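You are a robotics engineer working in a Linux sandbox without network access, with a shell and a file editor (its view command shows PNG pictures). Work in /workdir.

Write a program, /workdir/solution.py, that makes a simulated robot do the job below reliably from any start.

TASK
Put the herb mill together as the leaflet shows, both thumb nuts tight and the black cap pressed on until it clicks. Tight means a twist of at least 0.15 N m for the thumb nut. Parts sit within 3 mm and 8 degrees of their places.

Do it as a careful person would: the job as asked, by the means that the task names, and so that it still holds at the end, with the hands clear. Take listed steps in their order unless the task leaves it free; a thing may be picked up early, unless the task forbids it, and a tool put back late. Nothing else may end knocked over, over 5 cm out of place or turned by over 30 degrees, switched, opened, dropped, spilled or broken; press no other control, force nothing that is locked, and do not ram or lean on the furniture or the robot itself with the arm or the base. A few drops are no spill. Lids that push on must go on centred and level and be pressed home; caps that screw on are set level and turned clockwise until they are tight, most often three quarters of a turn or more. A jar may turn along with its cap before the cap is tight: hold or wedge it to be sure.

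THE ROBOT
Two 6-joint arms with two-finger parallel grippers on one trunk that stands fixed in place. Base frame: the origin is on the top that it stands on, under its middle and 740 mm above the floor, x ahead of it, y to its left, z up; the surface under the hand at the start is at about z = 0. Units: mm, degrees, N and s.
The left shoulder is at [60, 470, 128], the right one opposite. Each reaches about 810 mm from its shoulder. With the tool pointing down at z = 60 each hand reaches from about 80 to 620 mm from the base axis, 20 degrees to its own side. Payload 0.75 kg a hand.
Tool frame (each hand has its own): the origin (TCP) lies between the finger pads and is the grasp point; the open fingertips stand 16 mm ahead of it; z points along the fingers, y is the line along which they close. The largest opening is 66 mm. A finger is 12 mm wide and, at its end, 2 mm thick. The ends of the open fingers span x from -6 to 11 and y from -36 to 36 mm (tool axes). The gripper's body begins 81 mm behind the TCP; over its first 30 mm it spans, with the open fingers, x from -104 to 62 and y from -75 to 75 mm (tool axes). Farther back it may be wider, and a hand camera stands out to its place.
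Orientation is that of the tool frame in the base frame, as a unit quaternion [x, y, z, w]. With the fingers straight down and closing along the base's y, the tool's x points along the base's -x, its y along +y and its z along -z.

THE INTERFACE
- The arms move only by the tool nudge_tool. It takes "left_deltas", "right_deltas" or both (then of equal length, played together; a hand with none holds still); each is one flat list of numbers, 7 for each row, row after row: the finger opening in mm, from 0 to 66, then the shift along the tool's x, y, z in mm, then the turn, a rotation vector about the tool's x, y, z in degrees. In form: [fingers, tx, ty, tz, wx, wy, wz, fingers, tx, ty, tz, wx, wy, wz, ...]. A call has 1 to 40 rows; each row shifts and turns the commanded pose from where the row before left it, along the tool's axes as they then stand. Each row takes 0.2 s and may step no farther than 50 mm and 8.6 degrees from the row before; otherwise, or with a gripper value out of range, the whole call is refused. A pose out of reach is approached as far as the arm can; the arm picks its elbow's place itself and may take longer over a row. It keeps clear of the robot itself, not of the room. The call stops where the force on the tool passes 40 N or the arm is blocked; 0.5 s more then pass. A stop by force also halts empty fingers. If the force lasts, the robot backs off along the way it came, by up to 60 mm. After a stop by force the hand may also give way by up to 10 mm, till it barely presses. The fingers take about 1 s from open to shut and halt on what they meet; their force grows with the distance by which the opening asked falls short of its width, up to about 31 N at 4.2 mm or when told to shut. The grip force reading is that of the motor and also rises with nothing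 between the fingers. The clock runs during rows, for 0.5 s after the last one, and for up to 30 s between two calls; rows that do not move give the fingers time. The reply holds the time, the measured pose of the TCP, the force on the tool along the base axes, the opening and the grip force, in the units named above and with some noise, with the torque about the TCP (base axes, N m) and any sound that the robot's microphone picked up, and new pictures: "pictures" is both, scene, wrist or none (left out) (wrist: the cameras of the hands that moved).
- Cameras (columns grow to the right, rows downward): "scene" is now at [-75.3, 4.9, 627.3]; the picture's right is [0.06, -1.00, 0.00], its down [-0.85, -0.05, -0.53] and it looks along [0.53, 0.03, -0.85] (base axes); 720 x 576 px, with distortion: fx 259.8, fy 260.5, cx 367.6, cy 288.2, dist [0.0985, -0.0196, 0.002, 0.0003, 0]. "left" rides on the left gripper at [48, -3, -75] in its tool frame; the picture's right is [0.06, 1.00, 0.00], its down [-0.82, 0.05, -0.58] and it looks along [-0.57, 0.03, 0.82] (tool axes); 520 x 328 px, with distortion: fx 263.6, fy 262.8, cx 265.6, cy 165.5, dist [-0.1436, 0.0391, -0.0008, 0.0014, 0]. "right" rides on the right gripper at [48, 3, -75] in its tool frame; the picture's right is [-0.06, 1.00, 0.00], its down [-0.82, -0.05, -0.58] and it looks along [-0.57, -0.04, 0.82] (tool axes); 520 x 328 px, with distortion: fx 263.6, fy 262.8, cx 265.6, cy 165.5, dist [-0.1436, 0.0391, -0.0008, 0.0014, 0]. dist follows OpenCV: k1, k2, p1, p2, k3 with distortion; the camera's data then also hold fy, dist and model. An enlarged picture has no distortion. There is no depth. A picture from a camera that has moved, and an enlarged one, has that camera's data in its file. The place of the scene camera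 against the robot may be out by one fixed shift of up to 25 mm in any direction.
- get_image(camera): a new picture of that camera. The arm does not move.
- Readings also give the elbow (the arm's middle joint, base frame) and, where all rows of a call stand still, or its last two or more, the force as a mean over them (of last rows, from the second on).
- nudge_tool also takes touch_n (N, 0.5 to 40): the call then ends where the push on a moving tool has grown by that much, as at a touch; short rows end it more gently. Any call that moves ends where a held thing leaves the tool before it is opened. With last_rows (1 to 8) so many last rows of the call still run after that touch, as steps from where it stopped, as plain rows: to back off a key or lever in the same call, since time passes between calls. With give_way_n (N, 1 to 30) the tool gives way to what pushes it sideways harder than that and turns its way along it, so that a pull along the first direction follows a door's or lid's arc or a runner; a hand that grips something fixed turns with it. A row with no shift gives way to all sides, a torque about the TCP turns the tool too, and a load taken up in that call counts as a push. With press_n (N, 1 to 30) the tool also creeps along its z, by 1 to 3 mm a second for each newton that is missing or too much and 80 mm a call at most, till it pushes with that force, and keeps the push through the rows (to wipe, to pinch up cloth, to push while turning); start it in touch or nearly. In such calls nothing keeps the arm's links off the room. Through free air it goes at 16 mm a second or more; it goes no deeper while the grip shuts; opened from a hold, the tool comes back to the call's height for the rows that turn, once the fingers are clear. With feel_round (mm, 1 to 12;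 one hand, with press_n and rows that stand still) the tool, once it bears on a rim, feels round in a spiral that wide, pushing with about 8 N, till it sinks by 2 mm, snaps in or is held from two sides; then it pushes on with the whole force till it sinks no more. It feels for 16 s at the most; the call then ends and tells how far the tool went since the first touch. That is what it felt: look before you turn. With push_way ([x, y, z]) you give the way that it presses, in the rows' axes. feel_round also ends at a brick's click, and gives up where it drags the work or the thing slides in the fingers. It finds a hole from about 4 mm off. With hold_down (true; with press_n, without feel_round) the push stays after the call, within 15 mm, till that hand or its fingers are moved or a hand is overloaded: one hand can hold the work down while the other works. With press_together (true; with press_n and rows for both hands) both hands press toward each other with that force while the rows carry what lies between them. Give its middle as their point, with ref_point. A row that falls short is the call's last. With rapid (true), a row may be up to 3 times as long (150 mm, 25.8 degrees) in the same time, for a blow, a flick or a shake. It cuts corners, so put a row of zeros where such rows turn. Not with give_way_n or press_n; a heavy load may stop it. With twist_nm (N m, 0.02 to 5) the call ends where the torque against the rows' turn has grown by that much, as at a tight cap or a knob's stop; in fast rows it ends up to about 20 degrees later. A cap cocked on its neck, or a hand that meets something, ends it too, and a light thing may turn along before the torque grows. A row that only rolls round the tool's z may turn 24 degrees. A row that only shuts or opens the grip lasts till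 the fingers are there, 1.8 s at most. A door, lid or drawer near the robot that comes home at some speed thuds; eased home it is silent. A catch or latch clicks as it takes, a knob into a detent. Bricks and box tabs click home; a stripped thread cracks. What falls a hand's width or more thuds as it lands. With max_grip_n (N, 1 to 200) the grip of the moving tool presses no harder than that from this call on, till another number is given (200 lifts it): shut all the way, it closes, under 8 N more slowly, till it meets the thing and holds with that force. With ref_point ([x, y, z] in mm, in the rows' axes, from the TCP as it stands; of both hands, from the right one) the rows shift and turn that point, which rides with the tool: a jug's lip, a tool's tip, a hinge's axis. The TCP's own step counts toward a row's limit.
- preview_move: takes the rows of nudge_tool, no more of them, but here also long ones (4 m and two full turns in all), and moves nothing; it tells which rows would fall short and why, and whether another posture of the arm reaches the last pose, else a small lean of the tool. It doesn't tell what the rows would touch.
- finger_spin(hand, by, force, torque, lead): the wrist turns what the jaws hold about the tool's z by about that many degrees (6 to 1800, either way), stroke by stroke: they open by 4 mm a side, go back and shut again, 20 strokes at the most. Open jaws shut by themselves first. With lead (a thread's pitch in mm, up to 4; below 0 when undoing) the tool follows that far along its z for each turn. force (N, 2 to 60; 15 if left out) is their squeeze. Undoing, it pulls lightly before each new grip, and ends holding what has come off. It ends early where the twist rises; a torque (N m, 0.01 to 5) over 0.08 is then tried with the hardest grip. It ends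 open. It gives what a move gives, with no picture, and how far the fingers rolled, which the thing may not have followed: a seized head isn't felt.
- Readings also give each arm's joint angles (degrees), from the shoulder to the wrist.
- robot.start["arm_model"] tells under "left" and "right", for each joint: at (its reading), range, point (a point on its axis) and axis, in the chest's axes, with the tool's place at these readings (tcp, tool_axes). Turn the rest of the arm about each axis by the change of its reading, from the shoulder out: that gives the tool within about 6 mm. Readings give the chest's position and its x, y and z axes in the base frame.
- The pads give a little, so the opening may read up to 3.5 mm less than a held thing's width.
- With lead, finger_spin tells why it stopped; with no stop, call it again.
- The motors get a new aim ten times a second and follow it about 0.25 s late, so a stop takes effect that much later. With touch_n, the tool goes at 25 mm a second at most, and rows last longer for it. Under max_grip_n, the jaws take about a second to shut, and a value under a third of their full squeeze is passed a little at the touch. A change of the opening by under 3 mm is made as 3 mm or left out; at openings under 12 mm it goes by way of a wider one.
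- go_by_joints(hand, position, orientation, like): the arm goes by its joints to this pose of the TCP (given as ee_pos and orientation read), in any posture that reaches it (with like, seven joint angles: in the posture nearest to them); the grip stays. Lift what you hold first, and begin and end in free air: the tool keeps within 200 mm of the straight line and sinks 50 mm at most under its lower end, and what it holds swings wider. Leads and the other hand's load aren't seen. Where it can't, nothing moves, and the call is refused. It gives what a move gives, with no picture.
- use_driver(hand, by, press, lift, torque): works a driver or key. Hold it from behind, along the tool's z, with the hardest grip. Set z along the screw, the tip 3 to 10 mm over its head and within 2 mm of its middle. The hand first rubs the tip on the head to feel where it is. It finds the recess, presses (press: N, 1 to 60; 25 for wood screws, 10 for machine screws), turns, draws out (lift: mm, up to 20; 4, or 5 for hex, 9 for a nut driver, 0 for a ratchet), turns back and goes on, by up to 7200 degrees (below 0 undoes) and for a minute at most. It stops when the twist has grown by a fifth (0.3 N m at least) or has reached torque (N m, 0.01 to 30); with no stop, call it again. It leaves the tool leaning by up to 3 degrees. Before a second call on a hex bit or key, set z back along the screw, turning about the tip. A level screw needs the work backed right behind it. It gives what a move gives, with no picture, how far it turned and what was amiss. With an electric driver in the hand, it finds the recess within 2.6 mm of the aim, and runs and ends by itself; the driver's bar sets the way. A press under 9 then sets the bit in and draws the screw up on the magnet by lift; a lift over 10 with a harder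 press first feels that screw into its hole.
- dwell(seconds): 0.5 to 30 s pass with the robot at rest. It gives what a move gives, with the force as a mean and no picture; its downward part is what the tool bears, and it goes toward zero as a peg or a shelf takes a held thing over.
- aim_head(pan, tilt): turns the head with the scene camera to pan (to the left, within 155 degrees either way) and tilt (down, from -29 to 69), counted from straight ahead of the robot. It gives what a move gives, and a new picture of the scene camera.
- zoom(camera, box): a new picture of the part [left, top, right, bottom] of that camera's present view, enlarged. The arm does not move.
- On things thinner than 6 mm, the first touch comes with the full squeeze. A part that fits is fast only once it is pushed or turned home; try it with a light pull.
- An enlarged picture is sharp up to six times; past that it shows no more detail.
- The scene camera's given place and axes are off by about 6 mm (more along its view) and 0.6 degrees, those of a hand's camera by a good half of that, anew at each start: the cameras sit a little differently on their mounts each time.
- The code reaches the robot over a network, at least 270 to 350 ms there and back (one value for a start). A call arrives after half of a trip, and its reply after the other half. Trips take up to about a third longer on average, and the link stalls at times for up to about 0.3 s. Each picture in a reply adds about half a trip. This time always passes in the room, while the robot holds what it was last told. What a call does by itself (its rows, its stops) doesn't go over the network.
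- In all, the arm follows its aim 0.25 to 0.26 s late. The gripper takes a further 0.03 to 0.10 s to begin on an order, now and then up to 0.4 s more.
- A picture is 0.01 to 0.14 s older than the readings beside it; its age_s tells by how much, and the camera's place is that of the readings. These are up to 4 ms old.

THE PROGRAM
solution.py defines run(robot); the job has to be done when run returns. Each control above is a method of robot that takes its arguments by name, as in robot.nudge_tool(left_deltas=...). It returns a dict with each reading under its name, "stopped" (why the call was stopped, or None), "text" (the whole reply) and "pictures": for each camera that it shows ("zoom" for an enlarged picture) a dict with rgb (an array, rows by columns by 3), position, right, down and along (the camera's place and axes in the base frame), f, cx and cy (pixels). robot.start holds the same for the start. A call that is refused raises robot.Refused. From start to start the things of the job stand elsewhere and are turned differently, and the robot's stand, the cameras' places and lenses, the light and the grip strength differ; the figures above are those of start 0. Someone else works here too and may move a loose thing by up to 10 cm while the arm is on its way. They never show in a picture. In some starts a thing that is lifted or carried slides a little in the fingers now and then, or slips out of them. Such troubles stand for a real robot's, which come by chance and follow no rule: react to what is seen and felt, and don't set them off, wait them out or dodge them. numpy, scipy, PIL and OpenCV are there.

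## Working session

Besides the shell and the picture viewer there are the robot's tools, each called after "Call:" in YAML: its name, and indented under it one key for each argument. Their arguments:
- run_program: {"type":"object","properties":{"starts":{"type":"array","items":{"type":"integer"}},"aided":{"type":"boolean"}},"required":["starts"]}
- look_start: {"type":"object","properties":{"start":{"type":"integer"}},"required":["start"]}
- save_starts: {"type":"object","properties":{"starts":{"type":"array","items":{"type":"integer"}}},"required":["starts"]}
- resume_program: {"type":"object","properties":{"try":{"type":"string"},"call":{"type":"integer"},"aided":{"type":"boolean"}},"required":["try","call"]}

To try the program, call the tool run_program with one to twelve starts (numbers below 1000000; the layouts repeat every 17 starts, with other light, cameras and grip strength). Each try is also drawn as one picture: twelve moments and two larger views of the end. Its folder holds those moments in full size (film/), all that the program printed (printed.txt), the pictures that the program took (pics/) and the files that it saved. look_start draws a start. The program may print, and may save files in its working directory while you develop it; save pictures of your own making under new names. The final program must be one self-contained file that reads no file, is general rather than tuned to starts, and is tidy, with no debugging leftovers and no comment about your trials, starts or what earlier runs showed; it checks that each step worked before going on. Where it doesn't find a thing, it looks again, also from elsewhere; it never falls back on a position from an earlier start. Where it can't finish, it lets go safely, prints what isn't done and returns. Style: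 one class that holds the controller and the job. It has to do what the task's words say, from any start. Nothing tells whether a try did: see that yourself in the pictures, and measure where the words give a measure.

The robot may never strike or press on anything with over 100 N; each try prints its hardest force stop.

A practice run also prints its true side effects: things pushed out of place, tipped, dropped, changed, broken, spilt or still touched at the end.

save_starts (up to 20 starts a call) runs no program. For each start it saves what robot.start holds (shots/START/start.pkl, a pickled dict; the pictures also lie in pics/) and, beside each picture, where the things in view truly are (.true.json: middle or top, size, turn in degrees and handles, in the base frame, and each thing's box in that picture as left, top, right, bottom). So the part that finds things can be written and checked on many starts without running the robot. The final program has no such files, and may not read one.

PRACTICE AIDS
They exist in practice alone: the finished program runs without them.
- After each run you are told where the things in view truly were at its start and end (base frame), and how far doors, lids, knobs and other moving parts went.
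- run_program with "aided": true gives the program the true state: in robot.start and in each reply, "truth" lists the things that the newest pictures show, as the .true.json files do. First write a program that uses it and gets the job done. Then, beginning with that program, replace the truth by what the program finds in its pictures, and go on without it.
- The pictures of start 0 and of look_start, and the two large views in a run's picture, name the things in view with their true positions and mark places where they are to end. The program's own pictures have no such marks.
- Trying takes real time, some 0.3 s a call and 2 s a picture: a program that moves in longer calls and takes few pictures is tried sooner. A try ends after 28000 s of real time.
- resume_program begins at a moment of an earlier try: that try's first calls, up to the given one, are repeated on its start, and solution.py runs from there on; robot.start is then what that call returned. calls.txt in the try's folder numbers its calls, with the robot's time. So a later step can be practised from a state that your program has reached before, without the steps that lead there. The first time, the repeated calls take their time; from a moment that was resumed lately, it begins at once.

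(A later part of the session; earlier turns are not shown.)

```bash
cd /workdir/dev; cat src/70_handling.py
```

```text
    # ----------------------------------------------------------- planning

    def strains(self, arm, tools):
        """The arm's strain at each of many poses of the tool; infinite where the hand would meet the table."""
        lowest = (tools[..., 2, :3] @ hand_hull(0).corners.T).min(-1) + tools[..., 2, 3]
        return np.where(lowest > 0.5, strain(self.joints(arm, tools)), np.inf)

    def awkwardness(self, arm, tools, opening, room):
        """How strained and cramped the arm is at the tool's poses and on its way back from the first of them.

        It is infinite where the arm cannot be there.
        """
        tools = np.array([*tools, *[tools[0] @ frame(UP * -back) for back in (20, 45)]])
        postures = self.joints(arm, tools)
        worst = strain(postures).max()
        if worst == np.inf or np.abs(postures - postures[0]).max() > 100 or any(
                self.clearance(arm, q, room, opening) < 0.5 for q in postures):
            return np.inf
        gap = min(hull_gap(hand_hull(round(opening + 2)), raised(tool, 7), room.cloud) for tool in tools)
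        return worst + 0.3 * max(0, 8 - gap)

    def misgiving(self, name, arm, tool):
        """A cost for holding the hand much as it was held in earlier attempts at this part."""
        return 2 * sum(tried.name == name and tried.side == arm.side and tried.way @ tool[:3, 2] > 0.94
                       for tried in self.tried)

    def holds(self, name, seats, choices):
        """The hands and grasps that can have a part at one of the seats, each with its best seat; the best first.

        A seat has the part's pose there, the poses that it passes on its way in, and a cost.
        """
        room, found = self.surroundings([name]), []
        poses, costs = np.array([(seat.pose, *seat.passes) for seat in seats]), np.array([seat.cost for seat in seats])
        for arm, grasp in product(self.arms, choices if seats else ()):
            tools, best = poses @ grasp.pose, Record(cost=np.inf)
            bounds = 2 * self.strains(arm, tools).max(1) + costs + grasp.cost
            for k in np.argsort(bounds):
                if bounds[k] >= best.cost:
                    break
                cost = (2 * self.awkwardness(arm, tools[k], grasp.opening, room) + costs[k] + grasp.cost
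                        + self.misgiving(name, arm, tools[k, 0]))
                if cost < best.cost:
                    best = Record(arm=arm, grasp=grasp, seat=seats[k], cost=cost)
            if best.cost < np.inf:
                found.append(best)
        return sorted(found, key=lambda hold: hold.cost)

    def best_hold(self, name, holds, pose, room):
        """The best of the holds that also suits the part in this pose, or in one just like it; or None."""
        if not holds:
            return None
        starts, best = pose @ twins(KIND[name]), Record(cost=np.inf)
        tools = starts @ np.array([[hold.grasp.pose] for hold in holds])
        bounds = np.where([[hold.arm is self.arms[0]] for hold in holds], *[self.strains(arm, tools) for arm in self.arms])
        bounds += [[hold.cost] for hold in holds]
        for k in np.argsort(bounds, None):
            if bounds.flat[k] >= best.cost:
                break
            hold, start = holds[k // len(starts)], starts[k % len(starts)]
            cost = hold.cost + self.awkwardness(hold.arm, [start @ hold.grasp.pose], hold.grasp.opening, room)
            if cost < best.cost:
                best = Record(arm=hold.arm, grasp=hold.grasp, start=start, seat=hold.seat, cost=cost)
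        return best if best.cost < np.inf else None

    def seats(self, name):
        """The poses that a part may have in its place, each with those that it passes on the way."""
        kind = KIND[name]
        height, gates = SEATS[kind]
        taken = [self.things[other].pose[1, 3] for other in self.fitted if KIND[other] == "nut"]
        places = [y for y in (STUD_Y, -STUD_Y) if y not in taken] if kind == "nut" else [0]
        swing = {"nut": STROKE / 2, "crank": 33}.get(kind, 0)
        yaws = {"hopper": (90, -90), "crank": (-90,)}.get(kind, range(0, 360, 15))
        return [seat_at(upright([0, y, height], yaw), upright([0, y, self.over(name)], yaw),
                        *[upright([0, y, height], yaw + way * swing) for way in (1, -1) if swing])
                for y, yaw in product(places, yaws)]

    @staticmethod
    def over(name):
        """The height at which a part is brought over its place."""
        height, gates = SEATS[KIND[name]]
        return max(height + gates[0], SPINDLE_TOP * (name == "hopper")) + 14

    def free_spots(self, name):
        """Places on the table with room for a part, the handiest for both arms first."""
        room, radius = self.surroundings([name]), norm(CLOUDS[KIND[name]][:, :2]).max()
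        low = cKDTree(room.cloud[room.cloud[:, 2] < 130, :2])
        spots = carry(self.base, [(x, y, 0) for x in range(140, 531, 30) for y in range(-390, 391, 30)])
        gaps = low.query(spots[:, :2])[0] - radius
        reach = np.max([norm(spots - carry(self.base, SHOULDER * [1, sign, 0])) for sign in (1, -1)], 0)
        return [spots[k] for k in np.argsort(reach - 2 * np.minimum(gaps, 45)) if gaps[k] > 18]

    def stops(self, name, holds, stance):
        """Seats on the table, in the stance and well spread, from which one of the holds can take a part up."""
        room, found, used = self.surroundings([name]), [], []
        for spot in self.free_spots(name):
            if len(used) == 16 or any(norm(spot - other) < 15 + 7 * len(used) for other in used):
                continue
            poses = [upright(spot, yaw) @ stance for yaw in range(0, 360 if period(KIND[name], stance) else 1, 30)]
            plans = [plan for plan in (self.best_hold(name, holds, pose, room) for pose in poses) if plan]
            found += [seat_at(twin, cost=plan.cost + slant(stance) / 10)
                      for plan in plans for twin in plan.start @ twins(KIND[name])]
            if plans:
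                used.append(spot)
        return found

    def plan_relay(self, name, holds):
        """The best way to put a part down anew, so that one of the holds can follow at once or after more such moves."""
        kind, start = KIND[name], self.things[name].pose
        fallen = slant(start) > 20 or kind == "spindle"
        for _ in range(4 if fallen else 2):
            stops = [stop for stance in resting(kind, start) for stop in self.stops(name, holds, stance)]
            holds = self.holds(name, stops, grasps(kind, fallen))
            plan = self.best_hold(name, holds, start, self.surroundings([name]))
            if plan:
                return plan
        raise Stuck(f"no hand can bring the {name} to its place")

    # ---------------------------------------------------- taking and putting

    def inspect(self, arm, name, reach):
        """Measure the pose of a part that stands before the hand."""
        thing = self.things[name]
        view = self.look(arm, carry(thing.pose, CLOUDS[thing.kind]), reach + 5)
        others = self.in_the_way(view, thing.pose[:3, 3], [name])
        found = refine(view, thing.kind, polish(view, thing.kind, thing.pose, reach, reach, others).pose, others,
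                       (3, 3, 2, 0.6, 0.6, 3), (9, 7, 5, 4, 3, 2, 1.5))
        if found.quality < LIKENESS[thing.kind] - 0.2:
            self.vacant.append(self.things.pop(name).pose[:3, 3])
            raise Trouble(f"the {name} is not where it was")
        error = thing.pose[2, 3] - found.pose[2, 3]     # the part's height is known better than the hand's
        thing.pose, arm.local = raised(found.pose, error), raised(arm.local, error)

    def approach(self, name, plan):
        """Bring the open fingers round a part with the planned hand and grasp."""
        arm, grasp, thing = plan.arm, plan.grasp, self.things[name]
        self.park(self.other(arm))
        self.set_fingers(arm, grasp.opening)
        self.travel(arm, thing.pose @ grasp.pose @ frame(UP * -45))
        self.inspect(arm, name, 14)
        self.slide(arm, thing.pose @ grasp.pose @ frame(UP * -18))
        self.inspect(arm, name, 4)
        self.slide(arm, thing.pose @ grasp.pose, 4)
        self.settle(arm, thing.pose @ grasp.pose, UP * 12, 1.0, 1.0)

    def grasp(self, name, plan):
        arm, grasp, thing = plan.arm, plan.grasp, self.things[name]
        self.approach(name, plan)
        self.set_fingers(arm, 0)
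        if not -4.5 < self.width(arm) - grasp.width < 2:
            self.let_go(arm, grasp.opening)
            raise Trouble(f"the fingers missed the {name}")
        in_hand = inverse(self.tool(arm)) @ thing.pose
        in_hand[1, 3] -= carry(in_hand @ grasp.pose, UP * 12)[1]
        arm.held = Record(name=name, kind=thing.kind, pose=in_hand, grasp=grasp, origin=thing.pose)
        del self.things[name]

    def lift(self, arm):
        """Raise the held part; it is first drawn off the spindle, out of the slot or from under the mill's plate."""
        pose, tool, rise = self.load(arm), self.tool(arm), 25
        if arm.held.kind == "box" and in_slot(pose, -10):
            self.bring(arm, frame(AHEAD * (slot(-12) - pose)[0, 3]) @ pose, free=False)
        elif norm(pose[:2, 3]) < 10 and pose[2, 3] > 40:
            rise = max(rise, self.over(arm.held.name) - pose[2, 3])
        elif carry(pose, CLOUDS[arm.held.kind])[:, 2].min() < 12:
            room = self.surroundings()

            def space(shift):
                return min(self.clearance(arm, self.joints(arm, frame(shift + UP * h) @ tool), room) for h in (12, 25, 45))

            if space(0) < 5:
                aside = max((turn(UP * way) @ AHEAD * 20 for way in range(0, 360, 30)),
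                            key=lambda shift: space(shift) + space(shift / 2))
                self.slide(arm, raised(tool, 4), 2, free=False)
                self.slide(arm, frame(aside + UP * 5) @ tool, 4, free=False)
        self.slide(arm, raised(self.tool(arm), rise), 4, free=False)

    def load(self, arm):
        """The pose of the part in the hand."""
        return self.tool(arm) @ arm.held.pose

    def regard(self, arm):
        """Measure how the part lies in the fingers. Returns whether it shows there."""
        held, tool, pose = arm.held, self.tool(arm), self.load(arm)
        view = self.look(arm, carry(pose, CLOUDS[held.kind]), 7)
        grip = tool @ frame(UP * 12, turn([90, 0, 0]))
        others = view.screens + ([(self.assembly(), HOME)] if norm(pose[:2, 3]) < 110 else [])
        found = refine(view, held.kind, pose, others, (1.5, 1.5, 0.5, 0.5, 0.5, 1), (14, 9, 7, 5, 3, 2, 1.5), grip)
        for plane, reach, turns in [(grip, 5, 14)] + [(pose, 2, 32)] * (held.kind in ("crank", "hopper")):
            moved = refine(view, held.kind, polish(view, held.kind, pose, reach, turns, others, plane).pose, others,
                           (2, 2, 0.5, 1, 1, 4), (9, 7, 5, 3, 2, 1.5), plane)
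            if moved.quality > found.quality + 0.04:
                found = moved
        shows = found.quality > LIKENESS[held.kind] - 0.25
        if shows:
            held.pose = inverse(tool) @ found.pose
        return shows

    def bring(self, arm, pose, step=4.0, **options):
        self.slide(arm, pose @ inverse(arm.held.pose), step, **options)

    def let_go(self, arm, opening):
        """Open the fingers and draw the hand back; what it held stays where it is."""
        if arm.held:
            self.things[arm.held.name] = Record(kind=arm.held.kind, pose=self.load(arm))
        arm.held = None
        self.set_fingers(arm, opening)
        self.slide(arm, self.tool(arm) @ frame(UP * -45), 5, free=False)

    def put_down(self, arm, pose):
        """Set the held part down on the table."""
        name = arm.held.name
        self.travel(arm, raised(pose, 25) @ inverse(arm.held.pose))
        self.regard(arm)
        self.bring(arm, raised(pose, -3), 3, free=False)
        self.let_go(arm, arm.held.grasp.opening)
        self.things[name].pose = frame((self.things[name].pose - pose)[:3, 3] * [1, 1, 0]) @ pose
        self.inspect(arm, name, 8)

    def take(self, name, plan):
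        self.things[name].pose = plan.start
        self.grasp(name, plan)
        self.lift(plan.arm)
        self.regard(plan.arm)

    def fetch(self, name, seats, choices):
        """Take up a part so that it can go to one of the seats, passing it on by the table if need be."""
        endings = self.holds(name, seats, choices)
        for _ in range(5):
            plan = self.best_hold(name, endings, self.things[name].pose, self.surroundings([name]))
            if plan:
                self.take(name, plan)
                self.tried.append(Record(name=name, side=plan.arm.side, way=(plan.seat.pose @ plan.grasp.pose)[:3, 2]))
                return plan
            plan = self.plan_relay(name, endings)
            self.take(name, plan)
            self.put_down(plan.arm, plan.seat.pose)
        raise Stuck(f"no hand can bring the {name} to its place")

    # ------------------------------------------------------- at the mill

    def assembly(self):
        return merged([(SHAPES[self.things[name].kind], self.things[name].pose) for name in ["mill", *self.fitted]])

    def orient(self, arm, *points):
        """Take a picture of the mill and of the points, and correct the arm's idea of its place from it."""
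        points = [block(-54, 54, -76, 76, 67, 67).reshape(-1, 3), UP[None] * 175, *points]
        solids = [(SHAPES[self.things[name].kind], self.things[name].pose) for name in self.loose()
                  if norm(self.things[name].pose[:2, 3]) < 110]
        if arm and arm.held:
            points.append(carry(self.load(arm), CLOUDS[arm.held.kind]))
            solids.append((SHAPES[arm.held.kind], self.load(arm)))
        view = self.look(arm, np.concatenate(points), 4)
        found = resect(view, view.pose, self.assembly(), 4, view.screens + solids, (2, 0.5))
        if found.quality > 0.5:
            if arm:
                arm.local = found.pose @ inverse(view.pose) @ arm.local
                view.screens = [(view.screens[0][0], self.tool(arm))]
            view.pose = found.pose
        return view

    def check_load(self, arm):
        """Measure the held part against the mill."""
        self.orient(arm)
        if not self.regard(arm):
            raise Trouble(f"the {arm.held.name} does not show in the fingers")

    def height(self, arm, seat):
        """How far the held part is above the seat."""
        return self.load(arm)[2, 3] - seat[2, 3]

    def bear(self, arm, force, path=(), **options):
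        """Have the robot press straight down with the force, while the arm follows the path."""
        aims = [q + joints_for(arm.side, arm.aim) - arm.q for q in path]
        self.play(arm, aims, 4, press_n=force, push_way=(-arm.aim[2, :3]).tolist(), **options)
        self.take_up_aim(arm)

    def wiggle(self, arm, seat, angle):
        """Turn the held part to and fro about its axis while it bears down, and end at the seat's heading."""
        level = raised(seat, self.height(arm, seat))
        poses = [self.tool(arm)] + [level @ upright([0, 0, 0], way * angle) @ inverse(arm.held.pose)
                                    for way in (0, 1, 0, -1, 0)]
        self.bear(arm, 3, [q for a, b in zip(poses, poses[1:]) for q in self.line(arm, a, b, 1.5)])

    def sinking(self, arm):
        """How the held part moves for a degree of the shoulder."""
        return self.base[:3, :3] @ jacobian(arm.side, arm.q + arm.errors[3:9], arm.held.pose[:3, 3])[:3, 1]

    def line_up(self, arm, pose):
        """Hold the part just clear of the pose, where the shoulder alone can lower it there."""
        way = self.sinking(arm)
        over = frame(4 * way / way[2]) @ pose
        self.bring(arm, over, free=False)
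        self.check_load(arm)
        self.settle(arm, over @ inverse(arm.held.pose), arm.held.pose[:3, 3], 0.5, 1.5)

    def descend(self, arm, height, force):
        """Lower the held part with the shoulder alone, so that the other joints stay put, and press on."""
        shoulder, aim = np.eye(6)[1], joints_for(arm.side, arm.aim)
        end = arm.q + shoulder * (height - self.load(arm)[2, 3]) / self.sinking(arm)[2]
        step = shoulder * (end + self.lag(arm, end, shoulder) - aim)
        aims = [aim + step * k / 6 for k in range(1, 7)]
        if self.play(arm, aims + [aims[-1], aims[-1] + self.give(arm, UP * -force)]):
            self.take_up_aim(arm)

    def enter(self, arm, seat, gate, tactics):
        """Lower the held part past the height above its seat at which it has to find a hole or a pin.

        Where it stays on the rim, the tactics are tried in turn: to feel round, or to wiggle by an angle.
        """
        for _ in range(4):
            self.line_up(arm, raised(seat, gate))
            self.descend(arm, seat[2, 3] + gate - 2.5, 3)
            for tactic in tactics:
                if self.height(arm, seat) < gate - 2.5:
                    return
                if tactic == "feel":
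                    self.bear(arm, 4, feel_round=3)
                else:
                    self.wiggle(arm, seat, tactic)
            if self.height(arm, seat) < gate - 2.5:
                return
        raise Trouble(f"the {arm.held.name} does not find its way onto the mill")

    def confirm(self, arm, name, seat):
        """Look at a part that was let go of, and count it as fitted if it sits in its place."""
        view, thing = self.orient(arm, carry(seat, CLOUDS[KIND[name]])), self.things[name]
        others = view.screens + [(self.assembly(), HOME)]
        sags = (0, 4, 8) if name == "crank" else (0,)      # the crank hangs in its play until the cap is on
        found = max((refine(view, thing.kind, seat @ frame(axes=turn([0, sag, 0])), others, (0.6, 0.6, 3, 3, 3, 3),
                            (12, 9, 7, 5, 4, 3, 2, 1.5)) for sag in sags), key=lambda trial: trial.quality)
        thing.pose = found.pose
        miss = difference(found.pose, seat)
        if found.quality < 0.5 or norm(miss[:3]) > 2.5 + max(sags) / 6 or norm(miss[3:]) > 5 + max(sags):
            raise Trouble(f"the {name} does not sit in its place")
        thing.pose = found.pose if name == "crank" else seat
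        self.fitted.append(name)

    def carry_over(self, name, choices):
        """Take a part and hold it over its place."""
        plan = self.fetch(name, self.seats(name), choices)
        arm, seat = plan.arm, plan.seat.pose
        self.travel(arm, raised(seat, self.over(name) - seat[2, 3]) @ inverse(arm.held.pose))
        self.orient(arm)
        return arm, seat

    def set_on(self, name):
        """Bring a part over the mill and lower it onto its seat."""
        arm, seat = self.carry_over(name, grasps(KIND[name]))
        gates = SEATS[KIND[name]][1]
        for gate in gates:
            last = {"hopper": ("feel", 2.5), "crank": (15, 33)}.get(name) if gate == gates[-1] else None
            self.enter(arm, seat, gate, last or ("feel",))
        self.bring(arm, raised(seat, -1), 3, push=UP * -4)
        for angle in {"hopper": (2.5, 2.5), "crank": (15, 33, 33)}.get(name, (8, 8)):
            if self.height(arm, seat) > 2.3:
                self.wiggle(arm, seat, angle)
        self.follow(arm, [arm.q], free=False)
        if name == "crank" and self.height(arm, seat) > 5:      # the other parts slide home by their weight
            raise Trouble("the crank sticks on the spindle")
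        self.let_go(arm, arm.held.grasp.opening)
        self.confirm(arm, name, seat)
```

```bash
cd /workdir/dev; cat src/80_job.py src/85_rest.py src/90_run.py
```

```text
    # ------------------------------------------------------ the thumb nuts

    def roll(self, arm, rows, **options):
        """Play rows of finger opening, shift along the fingers and roll about them. Returns why it stopped."""
        for opening, shift, angle in rows:
            arm.opening, arm.aim = opening, arm.aim @ upright(UP * shift, angle)
        return self.nudge(arm, np.ravel([(opening, 0, 0, shift, 0, 0, angle) for opening, shift, angle in rows]),
                          **options)

    def start_thread(self, arm, seat):
        """Set the held nut on the middle of its stud and give it a first turn."""
        top = raised(seat, SEATS["nut"][1][0]) @ upright([0, 0, 0], STROKE / 2)
        for _ in range(4):
            self.line_up(arm, raised(top, 2))
            self.descend(arm, top[2, 3] - 0.5, 3)
            if norm((self.load(arm) - top)[:2, 3]) < 2:
                self.roll(arm, [(0, 0, STROKE / 4)] * 4)
                self.things[arm.held.name], arm.held = Record(kind="nut", pose=top), None
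                return
        raise Trouble(f"the {arm.held.name} could not be set on its stud")

    def straddle(self, arm, name, seat, grasp, stroke=STROKE):
        """Hold the open fingers round the nut, ready for a stroke. Returns its height above the seat."""
        self.set_fingers(arm, grasp.width + 6)
        view, thing = self.orient(arm), self.things[name]
        start = raised(seat, thing.pose[2, 3] - seat[2, 3])
        found = refine(view, "nut", start, view.screens + [(self.assembly(), HOME)], (1, 1, 1.5, 2, 2, 0))
        thing.pose = found.pose
        if found.quality < 0.55 or slant(found.pose) > 6 or norm((found.pose - seat)[:2, 3]) > 1.3:
            raise Trouble(f"the {name} does not sit level on its stud")
        height = found.pose[2, 3] - seat[2, 3]
        self.settle(arm, raised(seat, height + 0.5) @ upright([0, 0, 0], stroke / 2) @ grasp.pose, UP * 12, 1.5, 1.2)
        self.follow(arm, [arm.q], free=False)
        return height

    def run_down(self, arm, name, seat, grasp):
        """Turn the nut down in short strokes, with a light grip that slips once it is seated."""
        back, forth = ([(opening, 0, 0)] + [(opening, 0, way * STROKE / 2)] * 2 + [(opening, 0, 0)]
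                       for opening, way in ((grasp.width + 6, -1), (grasp.width - 2.4, 1)))
        pressing = [(0, 0, 0), (0, 4, 0), (0, 0, STROKE / 2), (0, 0, STROKE / 2), (0, -4, 0)]
        heights = []
        while len(heights) < 4 or heights[-4] - heights[-1] > 0.5:
            heights.append(self.straddle(arm, name, seat, grasp))
            if heights[-1] < 0.5:
                return
            stroke = pressing if heights[-1] > 5.6 else forth
            self.roll(arm, stroke + (back + stroke) * 3)
            if 1.3 < heights[-1] <= 5.6:
                self.roll(arm, (back + stroke) * 5)
        if heights[-1] > 1.5:
            raise Trouble(f"the {name} does not run down its stud")

    def tighten(self, arm, name, seat, grasp):
        """Turn the nut slowly with the full grip until it has twice withstood the twist."""
        withstood = 0
        for _ in range(18):
            self.straddle(arm, name, seat, grasp, 24)
            stopped = self.roll(arm, [(0, 0, 0)] * 2 + [(0, 0, 3)] * 8, twist_nm=TWIST)
            withstood = withstood + 1 if "torque" in (stopped or "") else 0
            if stopped:
                self.set_fingers(arm, grasp.width + 6)
                self.take_up_aim(arm)
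            if withstood == 2:
                return
        raise Trouble(f"the {name} does not get tight")

    def screw_on(self, name):
        """Set a nut on a free stud, unless it has caught the thread of one already, and turn it tight."""
        choices, seats = [grasp for grasp in grasps("nut") if slant(grasp.pose) > 179], self.seats(name)
        pose = self.things[name].pose
        caught = [seat for seat in seats if norm((pose - seat.pose)[:3, 3]) < 5 and slant(pose) < 6]
        if caught:
            plan = self.holds(name, caught, choices)[0]
            arm, seat, grasp = plan.arm, plan.seat.pose, plan.grasp
            self.things[name].pose = frame(pose[:3, 3], seat[:3, :3])
            self.approach(name, plan)
        else:
            arm, seat = self.carry_over(name, choices)
            grasp = arm.held.grasp
            self.start_thread(arm, seat)
        self.run_down(arm, name, seat, grasp)
        self.tighten(arm, name, seat, grasp)
        self.let_go(arm, grasp.width + 6)
        self.confirm(arm, name, seat)

    # -------------------------------------- the cap, the box and the crank

    def press_on(self, name):
        """Set the cap on the spindle and press harder and harder until it clicks."""
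        arm, seat = self.carry_over(name, grasps("cap"))
        self.snapped = False
        self.enter(arm, seat, SEATS["cap"][1][0], ("feel",))
        for force in (8, 13, 18, 23, 28, 33):
            if not self.snapped:
                self.follow(arm, [arm.q], push=UP * -force, still=3)
        self.follow(arm, [arm.q], free=False)
        self.let_go(arm, arm.held.grasp.opening)
        if not self.snapped:
            raise Trouble("the cap did not click")
        self.confirm(arm, name, seat)

    def shove(self, arm, tool_at, depth, end, step, limit):
        """Move the box deeper in steps, pushing harder, up to the limit, where it does not give.

        tool_at gives the tool's pose for each depth of the box. Returns the depth that was reached.
        """
        force = 0.0
        while depth < end - 1 and force <= limit:
            goal = min(depth + step, end)
            self.follow(arm, [self.joints(arm, tool_at(goal))], push=AHEAD * force)
            reached = goal + (carry(self.tool(arm), UP * 16) - carry(tool_at(goal), UP * 16))[0]
            force = force + 1.2 if reached < depth + 1.5 else max(0.0, force - 0.1 * max(0, reached - goal))
            depth = reached
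        self.follow(arm, [arm.q], free=False)
        return depth

    def feed(self, arm, depth):
        """Rest the rear end of the held box on the mill's foot, and slide it this far into the slot."""
        nosed = frame(axes=turn([0, 0.7, 0]))
        for aside in (0, 3, -3, 0, 6, -6):
            ready = frame(LEFT * aside) @ slot(-7) @ nosed
            self.bring(arm, raised(ready, 5), free=False)
            self.check_load(arm)
            self.settle(arm, raised(ready, 4) @ inverse(arm.held.pose), carry(arm.held.pose, [52.5, 0, 0]), 1.0)
            self.descend(arm, FLOOR - 2, 0.5)
            offset = frame([0, aside, np.clip(self.height(arm, ready) + 0.3, -2, 3)])
            reached = self.shove(arm, lambda at: offset @ slot(at) @ nosed @ inverse(arm.held.pose), -7, depth, 3.5, 7)
            if reached > 10:
                return
            self.bring(arm, offset @ slot(-9), free=False)
        raise Trouble("the box does not go into its slot")

    def plan_push(self, name, depth):
        """The best hand for pushing the box home from this depth, and the tool's pose for each depth."""
        def course(first, last):
            swing = difference(last, first)[3:]
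            return lambda at: slot(at) @ touching_knob(
                turn(swing * np.clip((at - depth) / max(BOX_DEPTH - depth, 10), 0, 1)) @ first[:3, :3])

        room, best = self.surroundings([name]), Record(cost=np.inf)
        tools = [touching_knob(pointing(yaw, lean) @ turn(UP * roll)) for yaw, lean, roll in
                 product(range(-105, 106, 15), range(10, 61, 10), range(0, 360, 90)) if pointing(yaw, lean)[0, 2] < 0.55]
        for arm in self.arms:
            starts, ends = (sorted([(self.awkwardness(arm, [slot(at) @ tool], 0, room) + self.misgiving(name, arm, tool), k)
                                    for k, tool in enumerate(tools)])[:25] for at in (depth - 6, BOX_DEPTH + 6))
            for (near, a), (far, b) in product(starts, ends):
                cost = near + far + norm(difference(tools[b], tools[a])[3:]) / 15
                if cost < best.cost:
                    tool_at = course(tools[a], tools[b])
                    if self.awkwardness(arm, list(map(tool_at, np.linspace(depth, BOX_DEPTH, 9))), 0, room) < np.inf:
                        best = Record(arm=arm, tool_at=tool_at, cost=cost)
        if best.cost == np.inf:
            raise Stuck("no hand can push the box home")
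        return best.arm, best.tool_at

    def push_home(self, name):
        """Push the box in by its knob with the shut fingers, until it goes no farther."""
        box = self.things[name]
        depth = box.pose[0, 3] - slot(0)[0, 3]
        arm, tool_at = self.plan_push(name, depth)
        limit = min(2.5 + 1.2 * sum(tried.name == name for tried in self.tried), 7)
        self.tried.append(Record(name=name, side=arm.side, way=tool_at(depth)[:3, 2]))
        self.park(self.other(arm))
        self.set_fingers(arm, 0)
        self.travel(arm, tool_at(depth - 6) @ frame(UP * -45))
        view = self.orient(arm, carry(box.pose, CLOUDS["box"]))
        others = view.screens + [(self.assembly(), HOME)]
        seen = refine(view, "box", polish(view, "box", box.pose, 8, 3, others).pose, others, (3, 3, 3, 1, 1, 2))
        miss = frame(carry(seen.pose if seen.quality > 0.55 else box.pose, KNOB) - carry(slot(depth), KNOB))
        self.slide(arm, miss @ tool_at(depth - 6), 4)
        self.settle(arm, miss @ tool_at(depth - 6), UP * 16, 1.5)
        depth = self.shove(arm, lambda at: miss @ tool_at(at), depth - 6, BOX_DEPTH + 8, 7, limit)
        box.pose = slot(min(depth, BOX_DEPTH))
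        self.slide(arm, miss @ tool_at(depth - 14), 4, free=False)
        self.let_go(arm, 8)
        self.set_fingers(arm, 66)
        self.park(arm)
        self.search_slot(name)

    def slide_in(self, name):
        """Feed the box into its slot as far as the hand has room, and push it home."""
        if not in_slot(self.things[name].pose, 8):
            seats = [seat_at(slot(depth), slot(-12), raised(slot(-12), 30), cost=150 / depth) for depth in (16, 24, 36, 48)]
            plan = self.fetch(name, seats, grasps("box"))
            arm = plan.arm
            self.travel(arm, plan.seat.passes[1] @ inverse(arm.held.pose))
            self.orient(arm)
            self.bring(arm, raised(slot(-12), 8), free=False)
            self.feed(arm, plan.seat.pose[0, 3] - slot(0)[0, 3])
            self.let_go(arm, plan.grasp.opening)
        if not in_slot(self.things[name].pose, BOX_DEPTH - 1.5):
            self.push_home(name)
        if name not in self.things or not in_slot(self.things[name].pose, BOX_DEPTH - 1.5):
            raise Trouble("the box is not home")
        self.fitted.append(name)

    def crank_offset(self, seat):
        """Look which way the fitted crank points, and tell the turn that it is short of its seat."""
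        crank = self.things["crank"] = Record(kind="crank", pose=seat)
        view = self.orient(None)
        others = self.in_the_way(view, seat[:3, 3], ["crank"])
        found = refine(view, "crank", polish(view, "crank", seat, 1, 180, others, seat).pose, others, (0.6, 0.6, 1, 2, 2, 3))
        if found.quality < 0.5:
            raise Trouble("the crank does not show on the spindle")
        crank.pose = found.pose
        return wrap(heading(seat[:3, 0]) - heading(found.pose[:3, 0]))

    def point_crank(self, again):
        """Turn the crank by its knob until it points as in the leaflet, if it has swung aside."""
        seat = self.seats("crank")[0].pose
        choices = [grasp for grasp in grasps("crank", True) if grasp.width > 20 and slant(grasp.pose) > 140]
        for _ in range(7):
            self.clear_hands()
            offset = self.crank_offset(seat)
            if abs(offset) < 4:
                return
            crank = self.things["crank"]
            arc = [upright([0, 0, 0], angle) for angle in np.linspace(0, np.clip(offset, -60, 60), 13)]
            holds = self.holds("crank", [seat_at(*[swing @ crank.pose for swing in arc[::-4]])], choices)
            plan = self.best_hold("crank", holds, crank.pose, self.surroundings(["crank"]))
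            if not plan:
                raise Stuck("no hand can reach the crank's knob")
            self.approach("crank", plan)
            self.set_fingers(plan.arm, 0)
            self.follow(plan.arm, [self.joints(plan.arm, swing @ self.tool(plan.arm)) for swing in arc], free=False)
            crank.pose = arc[-1] @ crank.pose
            self.let_go(plan.arm, plan.grasp.opening)
        raise Trouble("the crank does not stay as it is turned")

    # ------------------------------------------------------ the whole job

    def put_back(self, arm):
        """Put the held part on a free spot of the table, or else where it was taken from."""
        held = arm.held
        self.lift(arm)
        grasp = Record(pose=inverse(held.pose), opening=held.grasp.opening, cost=0)
        stops = [seat_at(upright(spot, yaw) @ stance @ twin, cost=rank / 10 + slant(stance) / 10)
                 for stance in resting(held.kind, held.origin) for rank, spot in enumerate(self.free_spots(held.name)[:60])
                 for yaw in range(0, 360 if period(held.kind, stance) else 1, 30) for twin in twins(held.kind)]
        poses = [hold.seat.pose for hold in self.holds(held.name, stops, [grasp]) if hold.arm is arm]
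        self.put_down(arm, poses[0] if poses else held.origin)

    def withdraw(self, arm):
        """Draw the empty hand back from what it is near, and raise it over all that may lie on the table."""
        room = self.surroundings()
        if self.clearance(arm, arm.q, room) < 15:
            self.let_go(arm, min(self.width(arm) + 6, 66) if arm.opening < self.width(arm) - 1.5 else arm.opening)
        start, path = self.tool(arm), []
        least = min(self.clearance(arm, arm.q, room), 8) - 1
        for rise in range(10, round(150 - start[2, 3]), 10):
            path.append(self.joints(arm, raised(start, rise)))
            if self.clearance(arm, path[-1], room) < least:
                path.pop()
                break
        if path:
            self.follow(arm, path, free=False)

    def clear_hands(self):
        """Put down whatever is held, and park both arms."""
        for arm in self.arms:
            if arm.held and self.width(arm) < arm.held.grasp.width / 2:
                arm.held = None
            for _ in range(3):
                if arm.held:
                    with suppress(Trouble):
                        self.put_back(arm)
            if arm.held:
                self.let_go(arm, arm.held.grasp.opening)
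            if np.abs(arm.q - PARKED).max() > 4:
                self.withdraw(arm)
                self.park(arm)

    def take_stock(self, name):
        """Find all loose parts anew, and see whether the one in work has come to sit in its place."""
        self.clear_hands()
        if name == "box" and (name not in self.things or in_slot(self.things[name].pose, -10)):
            self.search_slot(name)
        known = dict(self.things)
        self.survey(fallen=True)
        for part in self.loose():
            if part in ORDER and self.things[part] is not known.get(part) or part == name != "box":
                self.examine(part)
        if name not in self.things and name != "box":
            for arm in self.arms:
                self.park(arm)
            self.search_mill(name)
        self.find_all(fallen=True)
        if name in self.things and KIND[name] not in ("nut", "box") and (name != "cap" or self.snapped):
            pose = self.things[name].pose
            seat = min((seat.pose for seat in self.seats(name)), key=lambda seat: norm(difference(pose, seat)))
            if norm((pose - seat)[:3, 3]) < 5:
                with suppress(Trouble):
                    self.confirm(None, name, seat)

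    def persist(self, task, step):
        """Carry out a step, starting it afresh where something goes wrong."""
        hopeless = 0
        for attempt in range(ATTEMPTS):
            try:
                return step(attempt > 0)
            except (Trouble, self.robot.Refused, ValueError, LookupError) as trouble:
                print(f"Attempt {attempt + 1} to {task} failed: {trouble}.")
                hopeless += isinstance(trouble, Stuck)
                if hopeless == 3:
                    break
        raise Trouble(f"it was not possible to {task}")

    def prepare(self, again):
        """Find the mill and the parts, and get to know the arms."""
        if "mill" not in self.things:
            self.find_mill()
        elif again:
            self.clear_hands()
        self.survey()
        for arm in self.arms:
            if len(arm.sightings) < 4:
                self.calibrate(arm)
                self.park(arm)
        self.find_all()

    def fit_part(self, name, again):
        if again or name not in self.things:
            self.take_stock(name)
        if name not in self.things:
            raise Stuck(f"the {name} is nowhere to be seen")
        if name not in self.fitted:
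            {"nut": self.screw_on, "cap": self.press_on, "box": self.slide_in}.get(KIND[name], self.set_on)(name)

    def assemble(self):
        self.persist("find the mill and its parts", self.prepare)
        for name in ORDER:
            self.persist(f"fit the {name}", partial(self.fit_part, name))
        self.persist("point the crank as in the leaflet", self.point_crank)

    def work(self):
        try:
            self.assemble()
            print("The herb mill is put together.")
        except Trouble as trouble:
            undone = [name for name in ORDER if name not in self.fitted]
            print(f"Giving up: {trouble}. Parts not fitted: {', '.join(undone) or 'none'}.")
        with suppress(Trouble, self.robot.Refused):
            self.clear_hands()


def run(robot):
    MillAssembler(robot).work()
```

```bash
cd /workdir/dev; cat src/60_finding.py; cat debug.py
```

```text
    # ------------------------------------------------------ finding parts

    def survey(self, fallen=False):
        """Find the leaflet and the loose parts, if need be the fallen ones too, with the head's camera."""
        for arm in self.arms:
            self.park(arm)
        if "leaflet" not in self.things:
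            self.find_leaflet()
        corners = [(x, y * side, z) for x, y in ((-50, 340), (170, 520), (640, 520)) for side in (1, -1) for z in (0, 70)]
        tiles = self.panorama(None, carry(self.base, corners), 3, 2)
        fine = mosaic(tiles, 1000)
        for name in self.loose():
            if not self.recognise(fine, name, 4):
                del self.things[name]
        self.search(mosaic(tiles, 450), fine, self.base[:2, 3] + [-40, -520], self.base[:2, 3] + [620, 520], fallen)

    def find_leaflet(self):
        close = self.look(None, block(100, 380, -330, 380, 0, 270).reshape(-1, 3), 0)
        stances = [upright([0, 0, 0], yaw) for yaw in range(-24, 25, 4)]
        found = max((refine(close, "leaflet", pose, [], (15, 15, 1, 0.2, 0.2, 5), (14, 10, 7, 5, 3, 2)) for pose in
                     candidates(mosaic([close], 200), "leaflet", np.array([170, -180]), np.array([400, 220]), stances, 6)),
                    key=lambda trial: trial.quality)
        if found.quality < 0.6:
            raise Trouble("the leaflet's stand was not found, so the hands cannot keep clear of it")
        self.things["leaflet"] = found

    def loose(self):
        return [name for name in self.things if name in KIND and name not in self.fitted]

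    def missing(self):
        held = [arm.held.name for arm in self.arms if arm.held]
        return [name for name in KIND if name not in self.things and name not in held]

    def recognise(self, view, name, reach):
        """Whether a thing shows at about its known place; the place is updated."""
        thing = self.things[name]
        others = self.in_the_way(view, thing.pose[:3, 3], [name])
        found = refine(view, thing.kind, polish(view, thing.kind, thing.pose, reach, 3, others).pose, others,
                       reaches=(3, 2, 2, 1.5))
        if found.share > 0.4 and found.quality > LIKENESS[thing.kind] - 0.05:
            thing.pose = raised(found.pose, (thing.pose - found.pose)[2, 3])
        return found.share < 0.4 or found.quality > LIKENESS[thing.kind] - 0.05

    def search(self, coarse, fine, low, high, fallen, level=0.0):
        """Look for all that is missing at a level between two corners, in two scales of one picture."""
        cover(coarse, carry(self.base, TRUNK[TRUNK[:, 2] < 170]), 12)
        for shape, pose in fine.screens:
            cover(coarse, carry(pose, surface(shape, 2)), 2)
        for thing in self.things.values():
            cover(coarse, carry(thing.pose, CLOUDS[thing.kind]), SPACING[thing.kind])
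        by_hand = bool(fine.screens)
        spread = (6, 6, 2.5 if by_hand else 0.6, *[3 if by_hand and fallen else 0.3] * 2, 6)
        for name in self.missing():
            kind, found, room = KIND[name], [], self.surroundings()
            for stance in stances(kind) if fallen and name in ORDER else [HOME]:
                rough = []
                poses = [upright(UP * level, yaw) @ stance for yaw in range(0, period(kind, stance) or 1, 12)]
                for pose in candidates(coarse, kind, low, high, poses, 16):
                    pose = pose if level else self.grounded(pose, fine.pose[:3, 3])
                    rough.append(polish(fine, kind, pose, 6, 8, self.in_the_way(fine, pose[:3, 3])))
                for start in sorted(rough, key=lambda trial: -trial.score)[:5]:
                    others = self.in_the_way(fine, start.pose[:3, 3])
                    trial = refine(fine, kind, start.pose, others, spread,
                                   (7, 5, 3, 2, 2, 1.5) if by_hand else (3, 2, 2, 1.5))
                    seen, trial.pose = trial.pose, raised(trial.pose, (start.pose - trial.pose)[2, 3])
                    cloud = carry(trial.pose, CLOUDS[kind])
                    inside = (room.tree.query(cloud)[0] < 3) & (cloud[:, 2] > cloud[:, 2].min() + 3.5)
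                    if self.believable(trial) and inside.mean() < 0.12:
                        trial.evidence = evidence(fine, kind, seen, others)
                        if stance is HOME or trial.evidence > EVIDENCE[kind]:
                            found.append(trial)
            if found:
                self.things[name] = max(found, key=lambda trial: trial.evidence)
                cover(coarse, carry(self.things[name].pose, CLOUDS[kind]), SPACING[kind])

    def believable(self, trial):
        doubts = sum(norm(trial.pose[:3, 3] - place) < 8 for place in self.vacant)
        return trial.share > 0.45 and trial.quality > LIKENESS[trial.kind] + 0.08 * doubts

    @staticmethod
    def grounded(pose, eye):
        """The pose, moved toward the eye up onto the mill's foot if it stands there."""
        higher = frame((eye - pose[:3, 3]) * FLOOR / eye[2]) @ pose
        return higher if -78 < higher[0, 3] < 56 and abs(higher[1, 3]) < 56 else pose

    def search_mill(self, name):
        """Look for a part in its place on the mill, and over it."""
        kind, view = KIND[name], self.orient(None)
        others, rough = [(self.assembly(), HOME)], []
        shifts = np.concatenate([grid(3, 1.5) + UP * rise for rise in np.arange(0, SEATS[kind][1][0] + 3, 1.5)])
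        places = np.unique([seat.pose[:3, 3] for seat in self.seats(name)], axis=0)
        for place, yaw in product(places, range(0, PERIOD.get(kind, 1), 8)):
            scores = sweep(view, view.pose, SHAPES[kind], upright(place, yaw), shifts, 2, others, 150)
            rough += [(scores[k], upright(place + shifts[k], yaw)) for k in np.argsort(-scores)[:3]]
        found = max((refine(view, kind, pose, others, (1.5, 1.5, 2, 5, 5, 5)) for _, pose in
                     sorted(rough, key=lambda trial: -trial[0])[:6]), key=lambda trial: trial.quality)
        if self.believable(found):
            self.things[name] = found

    def search_slot(self, name):
        """Look how deep the box is in its slot, if it is there."""
        view, others = self.orient(None, carry(slot(-10), CLOUDS["box"])), [(self.assembly(), HOME)]
        rough, shifts = [], grid(3, 1)
        for depth, yaw in product(range(-8, 89, 6), (-4, 0, 4)):
            pose = slot(depth) @ upright([0, 0, 0], yaw)
            scores = sweep(view, view.pose, SHAPES["box"], pose, shifts, 2, others, 150)
            rough.append((scores.max(), frame(shifts[scores.argmax()]) @ pose))
        found = max((refine(view, "box", pose, others, (2, 1.5, 1, 1, 2, 2)) for _, pose in
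                     sorted(rough, key=lambda trial: -trial[0])[:6]), key=lambda trial: trial.quality)
        self.things.pop(name, None)
        if found.quality > 0.68:
            self.things[name] = found

    def search_by_hand(self, point, reach, fallen):
        """Look for all that is missing round a point, at its level, with a hand's camera. Returns whether it could."""
        def blind(q):
            eye = (self.tool(arm, q) @ arm.mount)[:3, 3]
            spots = point + grid(reach, reach / 4) + UP * 8
            steep = unit(eye - point)[2] > 0.92     # from straight above, a part looks much the same either way up
            return np.mean(hidden(self.assembly(), eye, spots) | hidden(SHAPES["leaflet"], *(
                carry(inverse(self.things["leaflet"].pose), p) for p in (eye, spots)))) + 0.03 * strain(q) + 0.1 * steep

        for arm in self.arms[::1 if point[1] >= 0 else -1]:
            postures = [q for q in self.vantages(arm, point, 150 + 1.5 * max(reach, 60), (-30, -15, 0, 15, 30), 25)
                        if self.tool(arm, q)[2, 3] > point[2] + 125]
            if postures:
                self.park(self.other(arm))
                self.set_fingers(arm, 66)
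                self.travel(arm, min(postures, key=blind))
                view = self.look(arm, point + grid(reach, reach), 15)
                self.search(mosaic([view], 190), view, point[:2] - reach, point[:2] + reach, fallen, point[2])
                return True
        return False

    def examine(self, name):
        """Look from close by at a part on the table, to tell for sure how it lies."""
        thing = self.things.pop(name)
        cloud = carry(thing.pose, CLOUDS[thing.kind])
        middle = cloud.mean(0) * [1, 1, 0]
        if cloud[:, 2].min() > 12 or not self.search_by_hand(middle, 15 + norm(cloud[:, :2] - middle[:2]).max(), True):
            self.things[name] = thing
        elif name not in self.things:
            self.vacant.append(thing.pose[:3, 3])

    def find_all(self, fallen=False):
        """Look for the missing parts with the hands' cameras: round the mill first, then all over the table."""
        near = [((100, 50, 0), 100), ((100, -50, 0), 100), ((0, 110, 0), 100), ((0, -110, 0), 100)]
        near += [((0, y, PLATE), 52) for y in (40, -40) if fallen]
        far = [(np.r_[self.base[:2, 3] + (x, y), 0], 100)
               for x in (380, 220, 530, 60) for y in (100, -100, 280, -280, 440, -440)]
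        for spots in (near, far):
            for spot, reach in sorted(spots, key=lambda entry: norm(entry[0] - self.last_held)):
                sought = [name for name in self.missing() if name in ORDER]
                if sought:
                    self.search_by_hand(np.array(spot, float), reach, fallen)
                for name in sought:
                    if fallen and name in self.things:
                        self.examine(name)
# ---- development only
import pickle, time, traceback, json, os
from PIL import Image
np.set_printoptions(precision=2, suppress=True, linewidth=200)
LOG = None
def log(*a):
    global LOG
    if LOG is None: LOG = open('log.txt', 'a')
    LOG.write(' '.join(map(str, a)) + '\n'); LOG.flush()
def draw(view, items, scale=1):
    im = cv2.resize(view.rgb, None, fx=scale, fy=scale, interpolation=cv2.INTER_CUBIC)
    for k, (cam, s, T, others) in enumerate(items):
        i = outline(view, cam, s, T, others)
        for u, v in (project(view, carry(inverse(cam) @ T, s.points[i])) + .5) * scale - .5:
            im[int(round(v)), int(round(u))] = [(255, 0, 255), (0, 255, 255), (255, 255, 0)][k % 3]
    return im
class Debug(MillAssembler):
    n = 0; lastview = None; snapped = False
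    def call(self, control, **k):
        r = super().call(control, **k); self.n += 1
        if 'truth' in r: self.state['truth'] = r['truth']
        odd = [l for l in r['text'].split('\n') if not l.startswith(('clock', 'left_', 'right_', 'chest', 'head pan', 'left joints', 'right joints')) and not (l.startswith('stops so far'))]
        if control not in ('zoom', 'get_image', 'aim_head') and odd: log('  #%d' % self.n, control, ' | '.join(odd)[:400])
        return r
    def look(self, *a, **k):
        v = super().look(*a, **k); v.n = self.n; return v
    def show(self, tag, view, items):
        Image.fromarray(draw(view, items)).save(f'o{view.n:04d}_{tag}.jpg', quality=88)
    def keep(self, name, **k):
        pickle.dump(k, open(name + '.pkl', 'wb'))
def slim(v):
    return {k: x for k, x in vars(v).items() if k not in ('tone', 'maps', 'screens', 'depth')}
def fat(d):
    v = Record(**d); v.tone = np.log(cv2.GaussianBlur(v.rgb.astype(np.float32), (0, 0), 0.9) + 25); v.maps = {}; v.screens = []; v.depth = None; return v
KINDS = {'mill box': 'box', 'burr spindle': 'spindle', 'burr ring': 'ring', 'mill hopper': 'hopper', 'hopper lid': 'lid', 'setting collar': 'collar',
         'crank handle': 'crank', 'thumb nut': 'nut', 'spindle cap': 'cap', 'spindle rest': 'rest', 'leaflet': 'leaflet'}
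def mill_xy(base):
    p = inverse(base)[:2, 3]
    return np.array(min([(350, 30), (350, 80), (300, 30), (300, 80), (200, 80), (200, 30), (250, 30), (250, 80)], key=lambda c: norm(p - c)), float)
def true_things(truth, base):
    out = {}; c = mill_xy(base)
    for t in (truth['things'] if isinstance(truth, dict) else truth):
        kind = KINDS.get(t['name'])
        if not kind: continue
        yaw = t['yaw'] + {'box': 90, 'leaflet': 90}.get(kind, 0)
        pose = upright([t['centre'][0] - c[0], t['centre'][1] - c[1], t['foot_top_z'][0]], yaw)
        if kind == 'crank': pose = pose @ frame([-29.5, 0, 0])
        name = {'nut': 'first nut', 'rest': 'spindle rest'}.get(kind, kind); name = name if name not in out else {'nut': 'second nut'}.get(kind, kind + '2')
        out[name] = Record(kind=kind, pose=pose, tilt=t.get('tilt'))
    return out
def brief(T): return '%s t%.1f y%.1f' % (np.array2string(T[:3, 3], precision=1), slant(T), heading(T[:3, 0]))
import sys
_refine, _resect, M = refine, resect, [None]
def _tag():
    f = sys._getframe(2)
    return (f.f_back or f if f.f_code.co_name[0] == '<' else f).f_code.co_name
def refine(view, kind, pose, others, *a, **k):
    f = _refine(view, kind, pose, others, *a, **k); tag = _tag(); m = M[0]
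    if m and hasattr(view, 'n') and tag not in ('search', 'recognise', 'find_leaflet') and tag[0] != '<':
        m.show(tag, view, [(view.pose, SHAPES[kind], f.pose, others)])
        T = true_things(m.state.get('truth') or [], m.base); T = [t for t in T.values() if t.kind == kind]
        t = min(T, key=lambda t: norm(t.pose[:3, 3] - f.pose[:3, 3])) if T else None
        log(' #%d' % m.n, tag, kind, 'q %.2f/%.2f' % (f.quality, f.share), brief(f.pose), '| true %s t%s y%.0f' % (t.pose[:3, 3].round(), t.tilt, heading(t.pose[:3, 0])) if t else '')
    return f
def resect(view, camera, shape, reach, others=(), *a, **k):
    f = _resect(view, camera, shape, reach, others, *a, **k); tag = _tag(); m = M[0]
    if m and tag == 'orient':
        m.show(tag, view, [(f.pose, shape, HOME, others)]); log(' #%d' % m.n, tag, 'q %.2f' % f.quality, difference(f.pose, view.pose))
    return f
def _truth(self, *names):
    T = true_things(self.state.get('truth') or [], self.base)
    log('   truth', {k: '%s yaw %.0f tilt %s' % (t.pose[:3, 3], heading(t.pose[:3, 0]), t.tilt) for k, t in T.items() if k in names})
def _state(self, arm, tag=''):
    s = self.state; p = arm.side + '_'; f = lambda a: np.array2string(np.asarray(a, float), precision=1)
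    log(' #%d' % self.n, tag, 't%.0f' % s['clock'], brief(self.load(arm)) if arm.held else 'tool ' + f(self.tool(arm)[:3, 3]), 'F', f(s[p + 'contact_force']), 'Mz %.2f' % s[p + 'ft_torque'][2], 'w', self.width(arm), 'lag', f(joints_for(arm.side, arm.aim) - arm.q))
    self.save(str(self.n), True)
def _save(self, tag, quiet=False):
    d = {k: v for k, v in vars(self).items() if k not in ('robot', 'state', 'lenses', 'nudge', 'assemble')}; d['lenses'] = {k: Record(f=v.f, c=v.c, size=v.size, dist=v.dist, pose=v.pose) for k, v in self.lenses.items()}
    os.makedirs('st', exist_ok=True); pickle.dump(d, open('st/%s.pkl' % tag, 'wb'))
    if not quiet: log('=== checkpoint', tag, 'call', self.n, 'clock', self.state['clock'], 'cpu %.0f' % time.process_time())
def restore(cls, robot, *paths):
    import glob
    def far(p):
        d = pickle.load(open(p, 'rb'))
        return sum(norm(chain(a.side, a.q).pose[:3, 3] - robot.start[a.side + '_ee_pos']) for a in d['arms'])
    path = min((f for p in paths for f in glob.glob('/workdir/runs/' + p + '.pkl')), key=far)[14:-4]; log('restored', path)
    m = cls.__new__(cls); vars(m).update(pickle.load(open('/workdir/runs/' + path + '.pkl', 'rb'))); m.robot = robot; m.state = robot.start; M[0] = m; return m
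Debug.truth, Debug.tell, Debug.save = _truth, _state, _save
def _traced(name):
    def f(self, arm, *a, **k):
        r = getattr(MillAssembler, name)(self, arm, *a, **k)
        if hasattr(self, 'lenses'): self.tell(arm, name)
        return r
    setattr(Debug, name, f)
for _n in ('bring', 'settle', 'bear', 'let_go', 'descend'): _traced(_n)
def _grasp(self, name, plan):
    log('PLAN', name, plan.arm.side, 'cost %.1f' % plan.cost, 'lean %.0f' % (180 - slant(plan.grasp.pose)), 'to', plan.seat.pose[:3, 3].round(), 'w', plan.grasp.width, [self.joints(plan.arm, T @ plan.grasp.pose).round() for T in (self.things[name].pose, plan.seat.pose)])
    MillAssembler.grasp(self, name, plan)
Debug.grasp = _grasp
def _init(self, robot): MillAssembler.__init__(self, robot); M[0] = self
Debug.__init__ = _init
def prepare(robot):
    m = Debug(robot); m.find_mill(); m.survey(); log('missing', m.missing(), {k: round(float(t.quality), 2) for k, t in m.things.items() if k != 'mill'})
    for arm in m.arms: m.calibrate(arm); log(arm.side, arm.errors); m.park(arm)
    m.find_all(); log('missing', m.missing()); m.ready = True; m.save('ready'); return m
_print = print
def print(*a, **k):
    if M[0]: log('PRINT', *a)
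    _print(*a, **k)
def _fit_part(self, name, again):
    if name == 'spindle' and not again: log('missing', self.missing(), [a.errors for a in self.arms]); self.ready = True; self.save('ready')
    try: MillAssembler.fit_part(self, name, again)
    except (ValueError, LookupError): log(traceback.format_exc()); raise
    self.save(name.replace(' ', '_'))
def _search(self, coarse, fine, *a):
    before = set(self.things); MillAssembler.search(self, coarse, fine, *a); T = true_things(self.state.get('truth') or [], self.base)
    if 'ready' in vars(self):
        for k in set(self.things) - before:
            f = self.things[k]; t = min([t for t in T.values() if t.kind == f.kind], key=lambda t: norm(t.pose[:3, 3] - f.pose[:3, 3]), default=None)
            log(' #%d FOUND' % self.n, k, 'by hand' if fine.screens else 'by head', 'q %.2f/%.2f' % (f.quality, f.share), brief(f.pose), '| true %s t%s y%.0f' % (t.pose[:3, 3].round(), t.tilt, heading(t.pose[:3, 0])) if t else '')
            fine.n = self.n; self.show('found_' + f.kind, fine, [(fine.pose, SHAPES[f.kind], f.pose, fine.screens)])
Debug.search = _search
def _take_stock(self, name):
    self.save('trouble%d' % self.n); MillAssembler.take_stock(self, name)
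    log('STOCK', {k: brief(self.things[k].pose) for k in self.loose()}, 'missing', self.missing()); self.save('stock%d' % self.n)
Debug.fit_part, Debug.take_stock = _fit_part, _take_stock
def go(m, names=None):
    try:
        if names is not None: m.assemble = lambda: [m.persist('fit the ' + n, partial(m.fit_part, n)) for n in names if n not in m.fitted]
        m.work(); m.look(None); log('END', [(t['name'], t['centre'], t['yaw'], t.get('tilt')) for t in (lambda t: t['things'] if isinstance(t, dict) else t)(m.state.get('truth') or [])])
    except Exception: log(traceback.format_exc()); print('EXC')
def _follow(self, arm, path, push=None, **k):
    MillAssembler.follow(self, arm, path, push, **k)
    if push is not None and push[0]: log(' #%d' % self.n, 'push %.1f' % push[0], 'tip', carry(self.tool(arm), UP * 16).round(1), 'F', self.state[arm.side + '_contact_force'], 'q', arm.q.round())
Debug.follow = _follow
```

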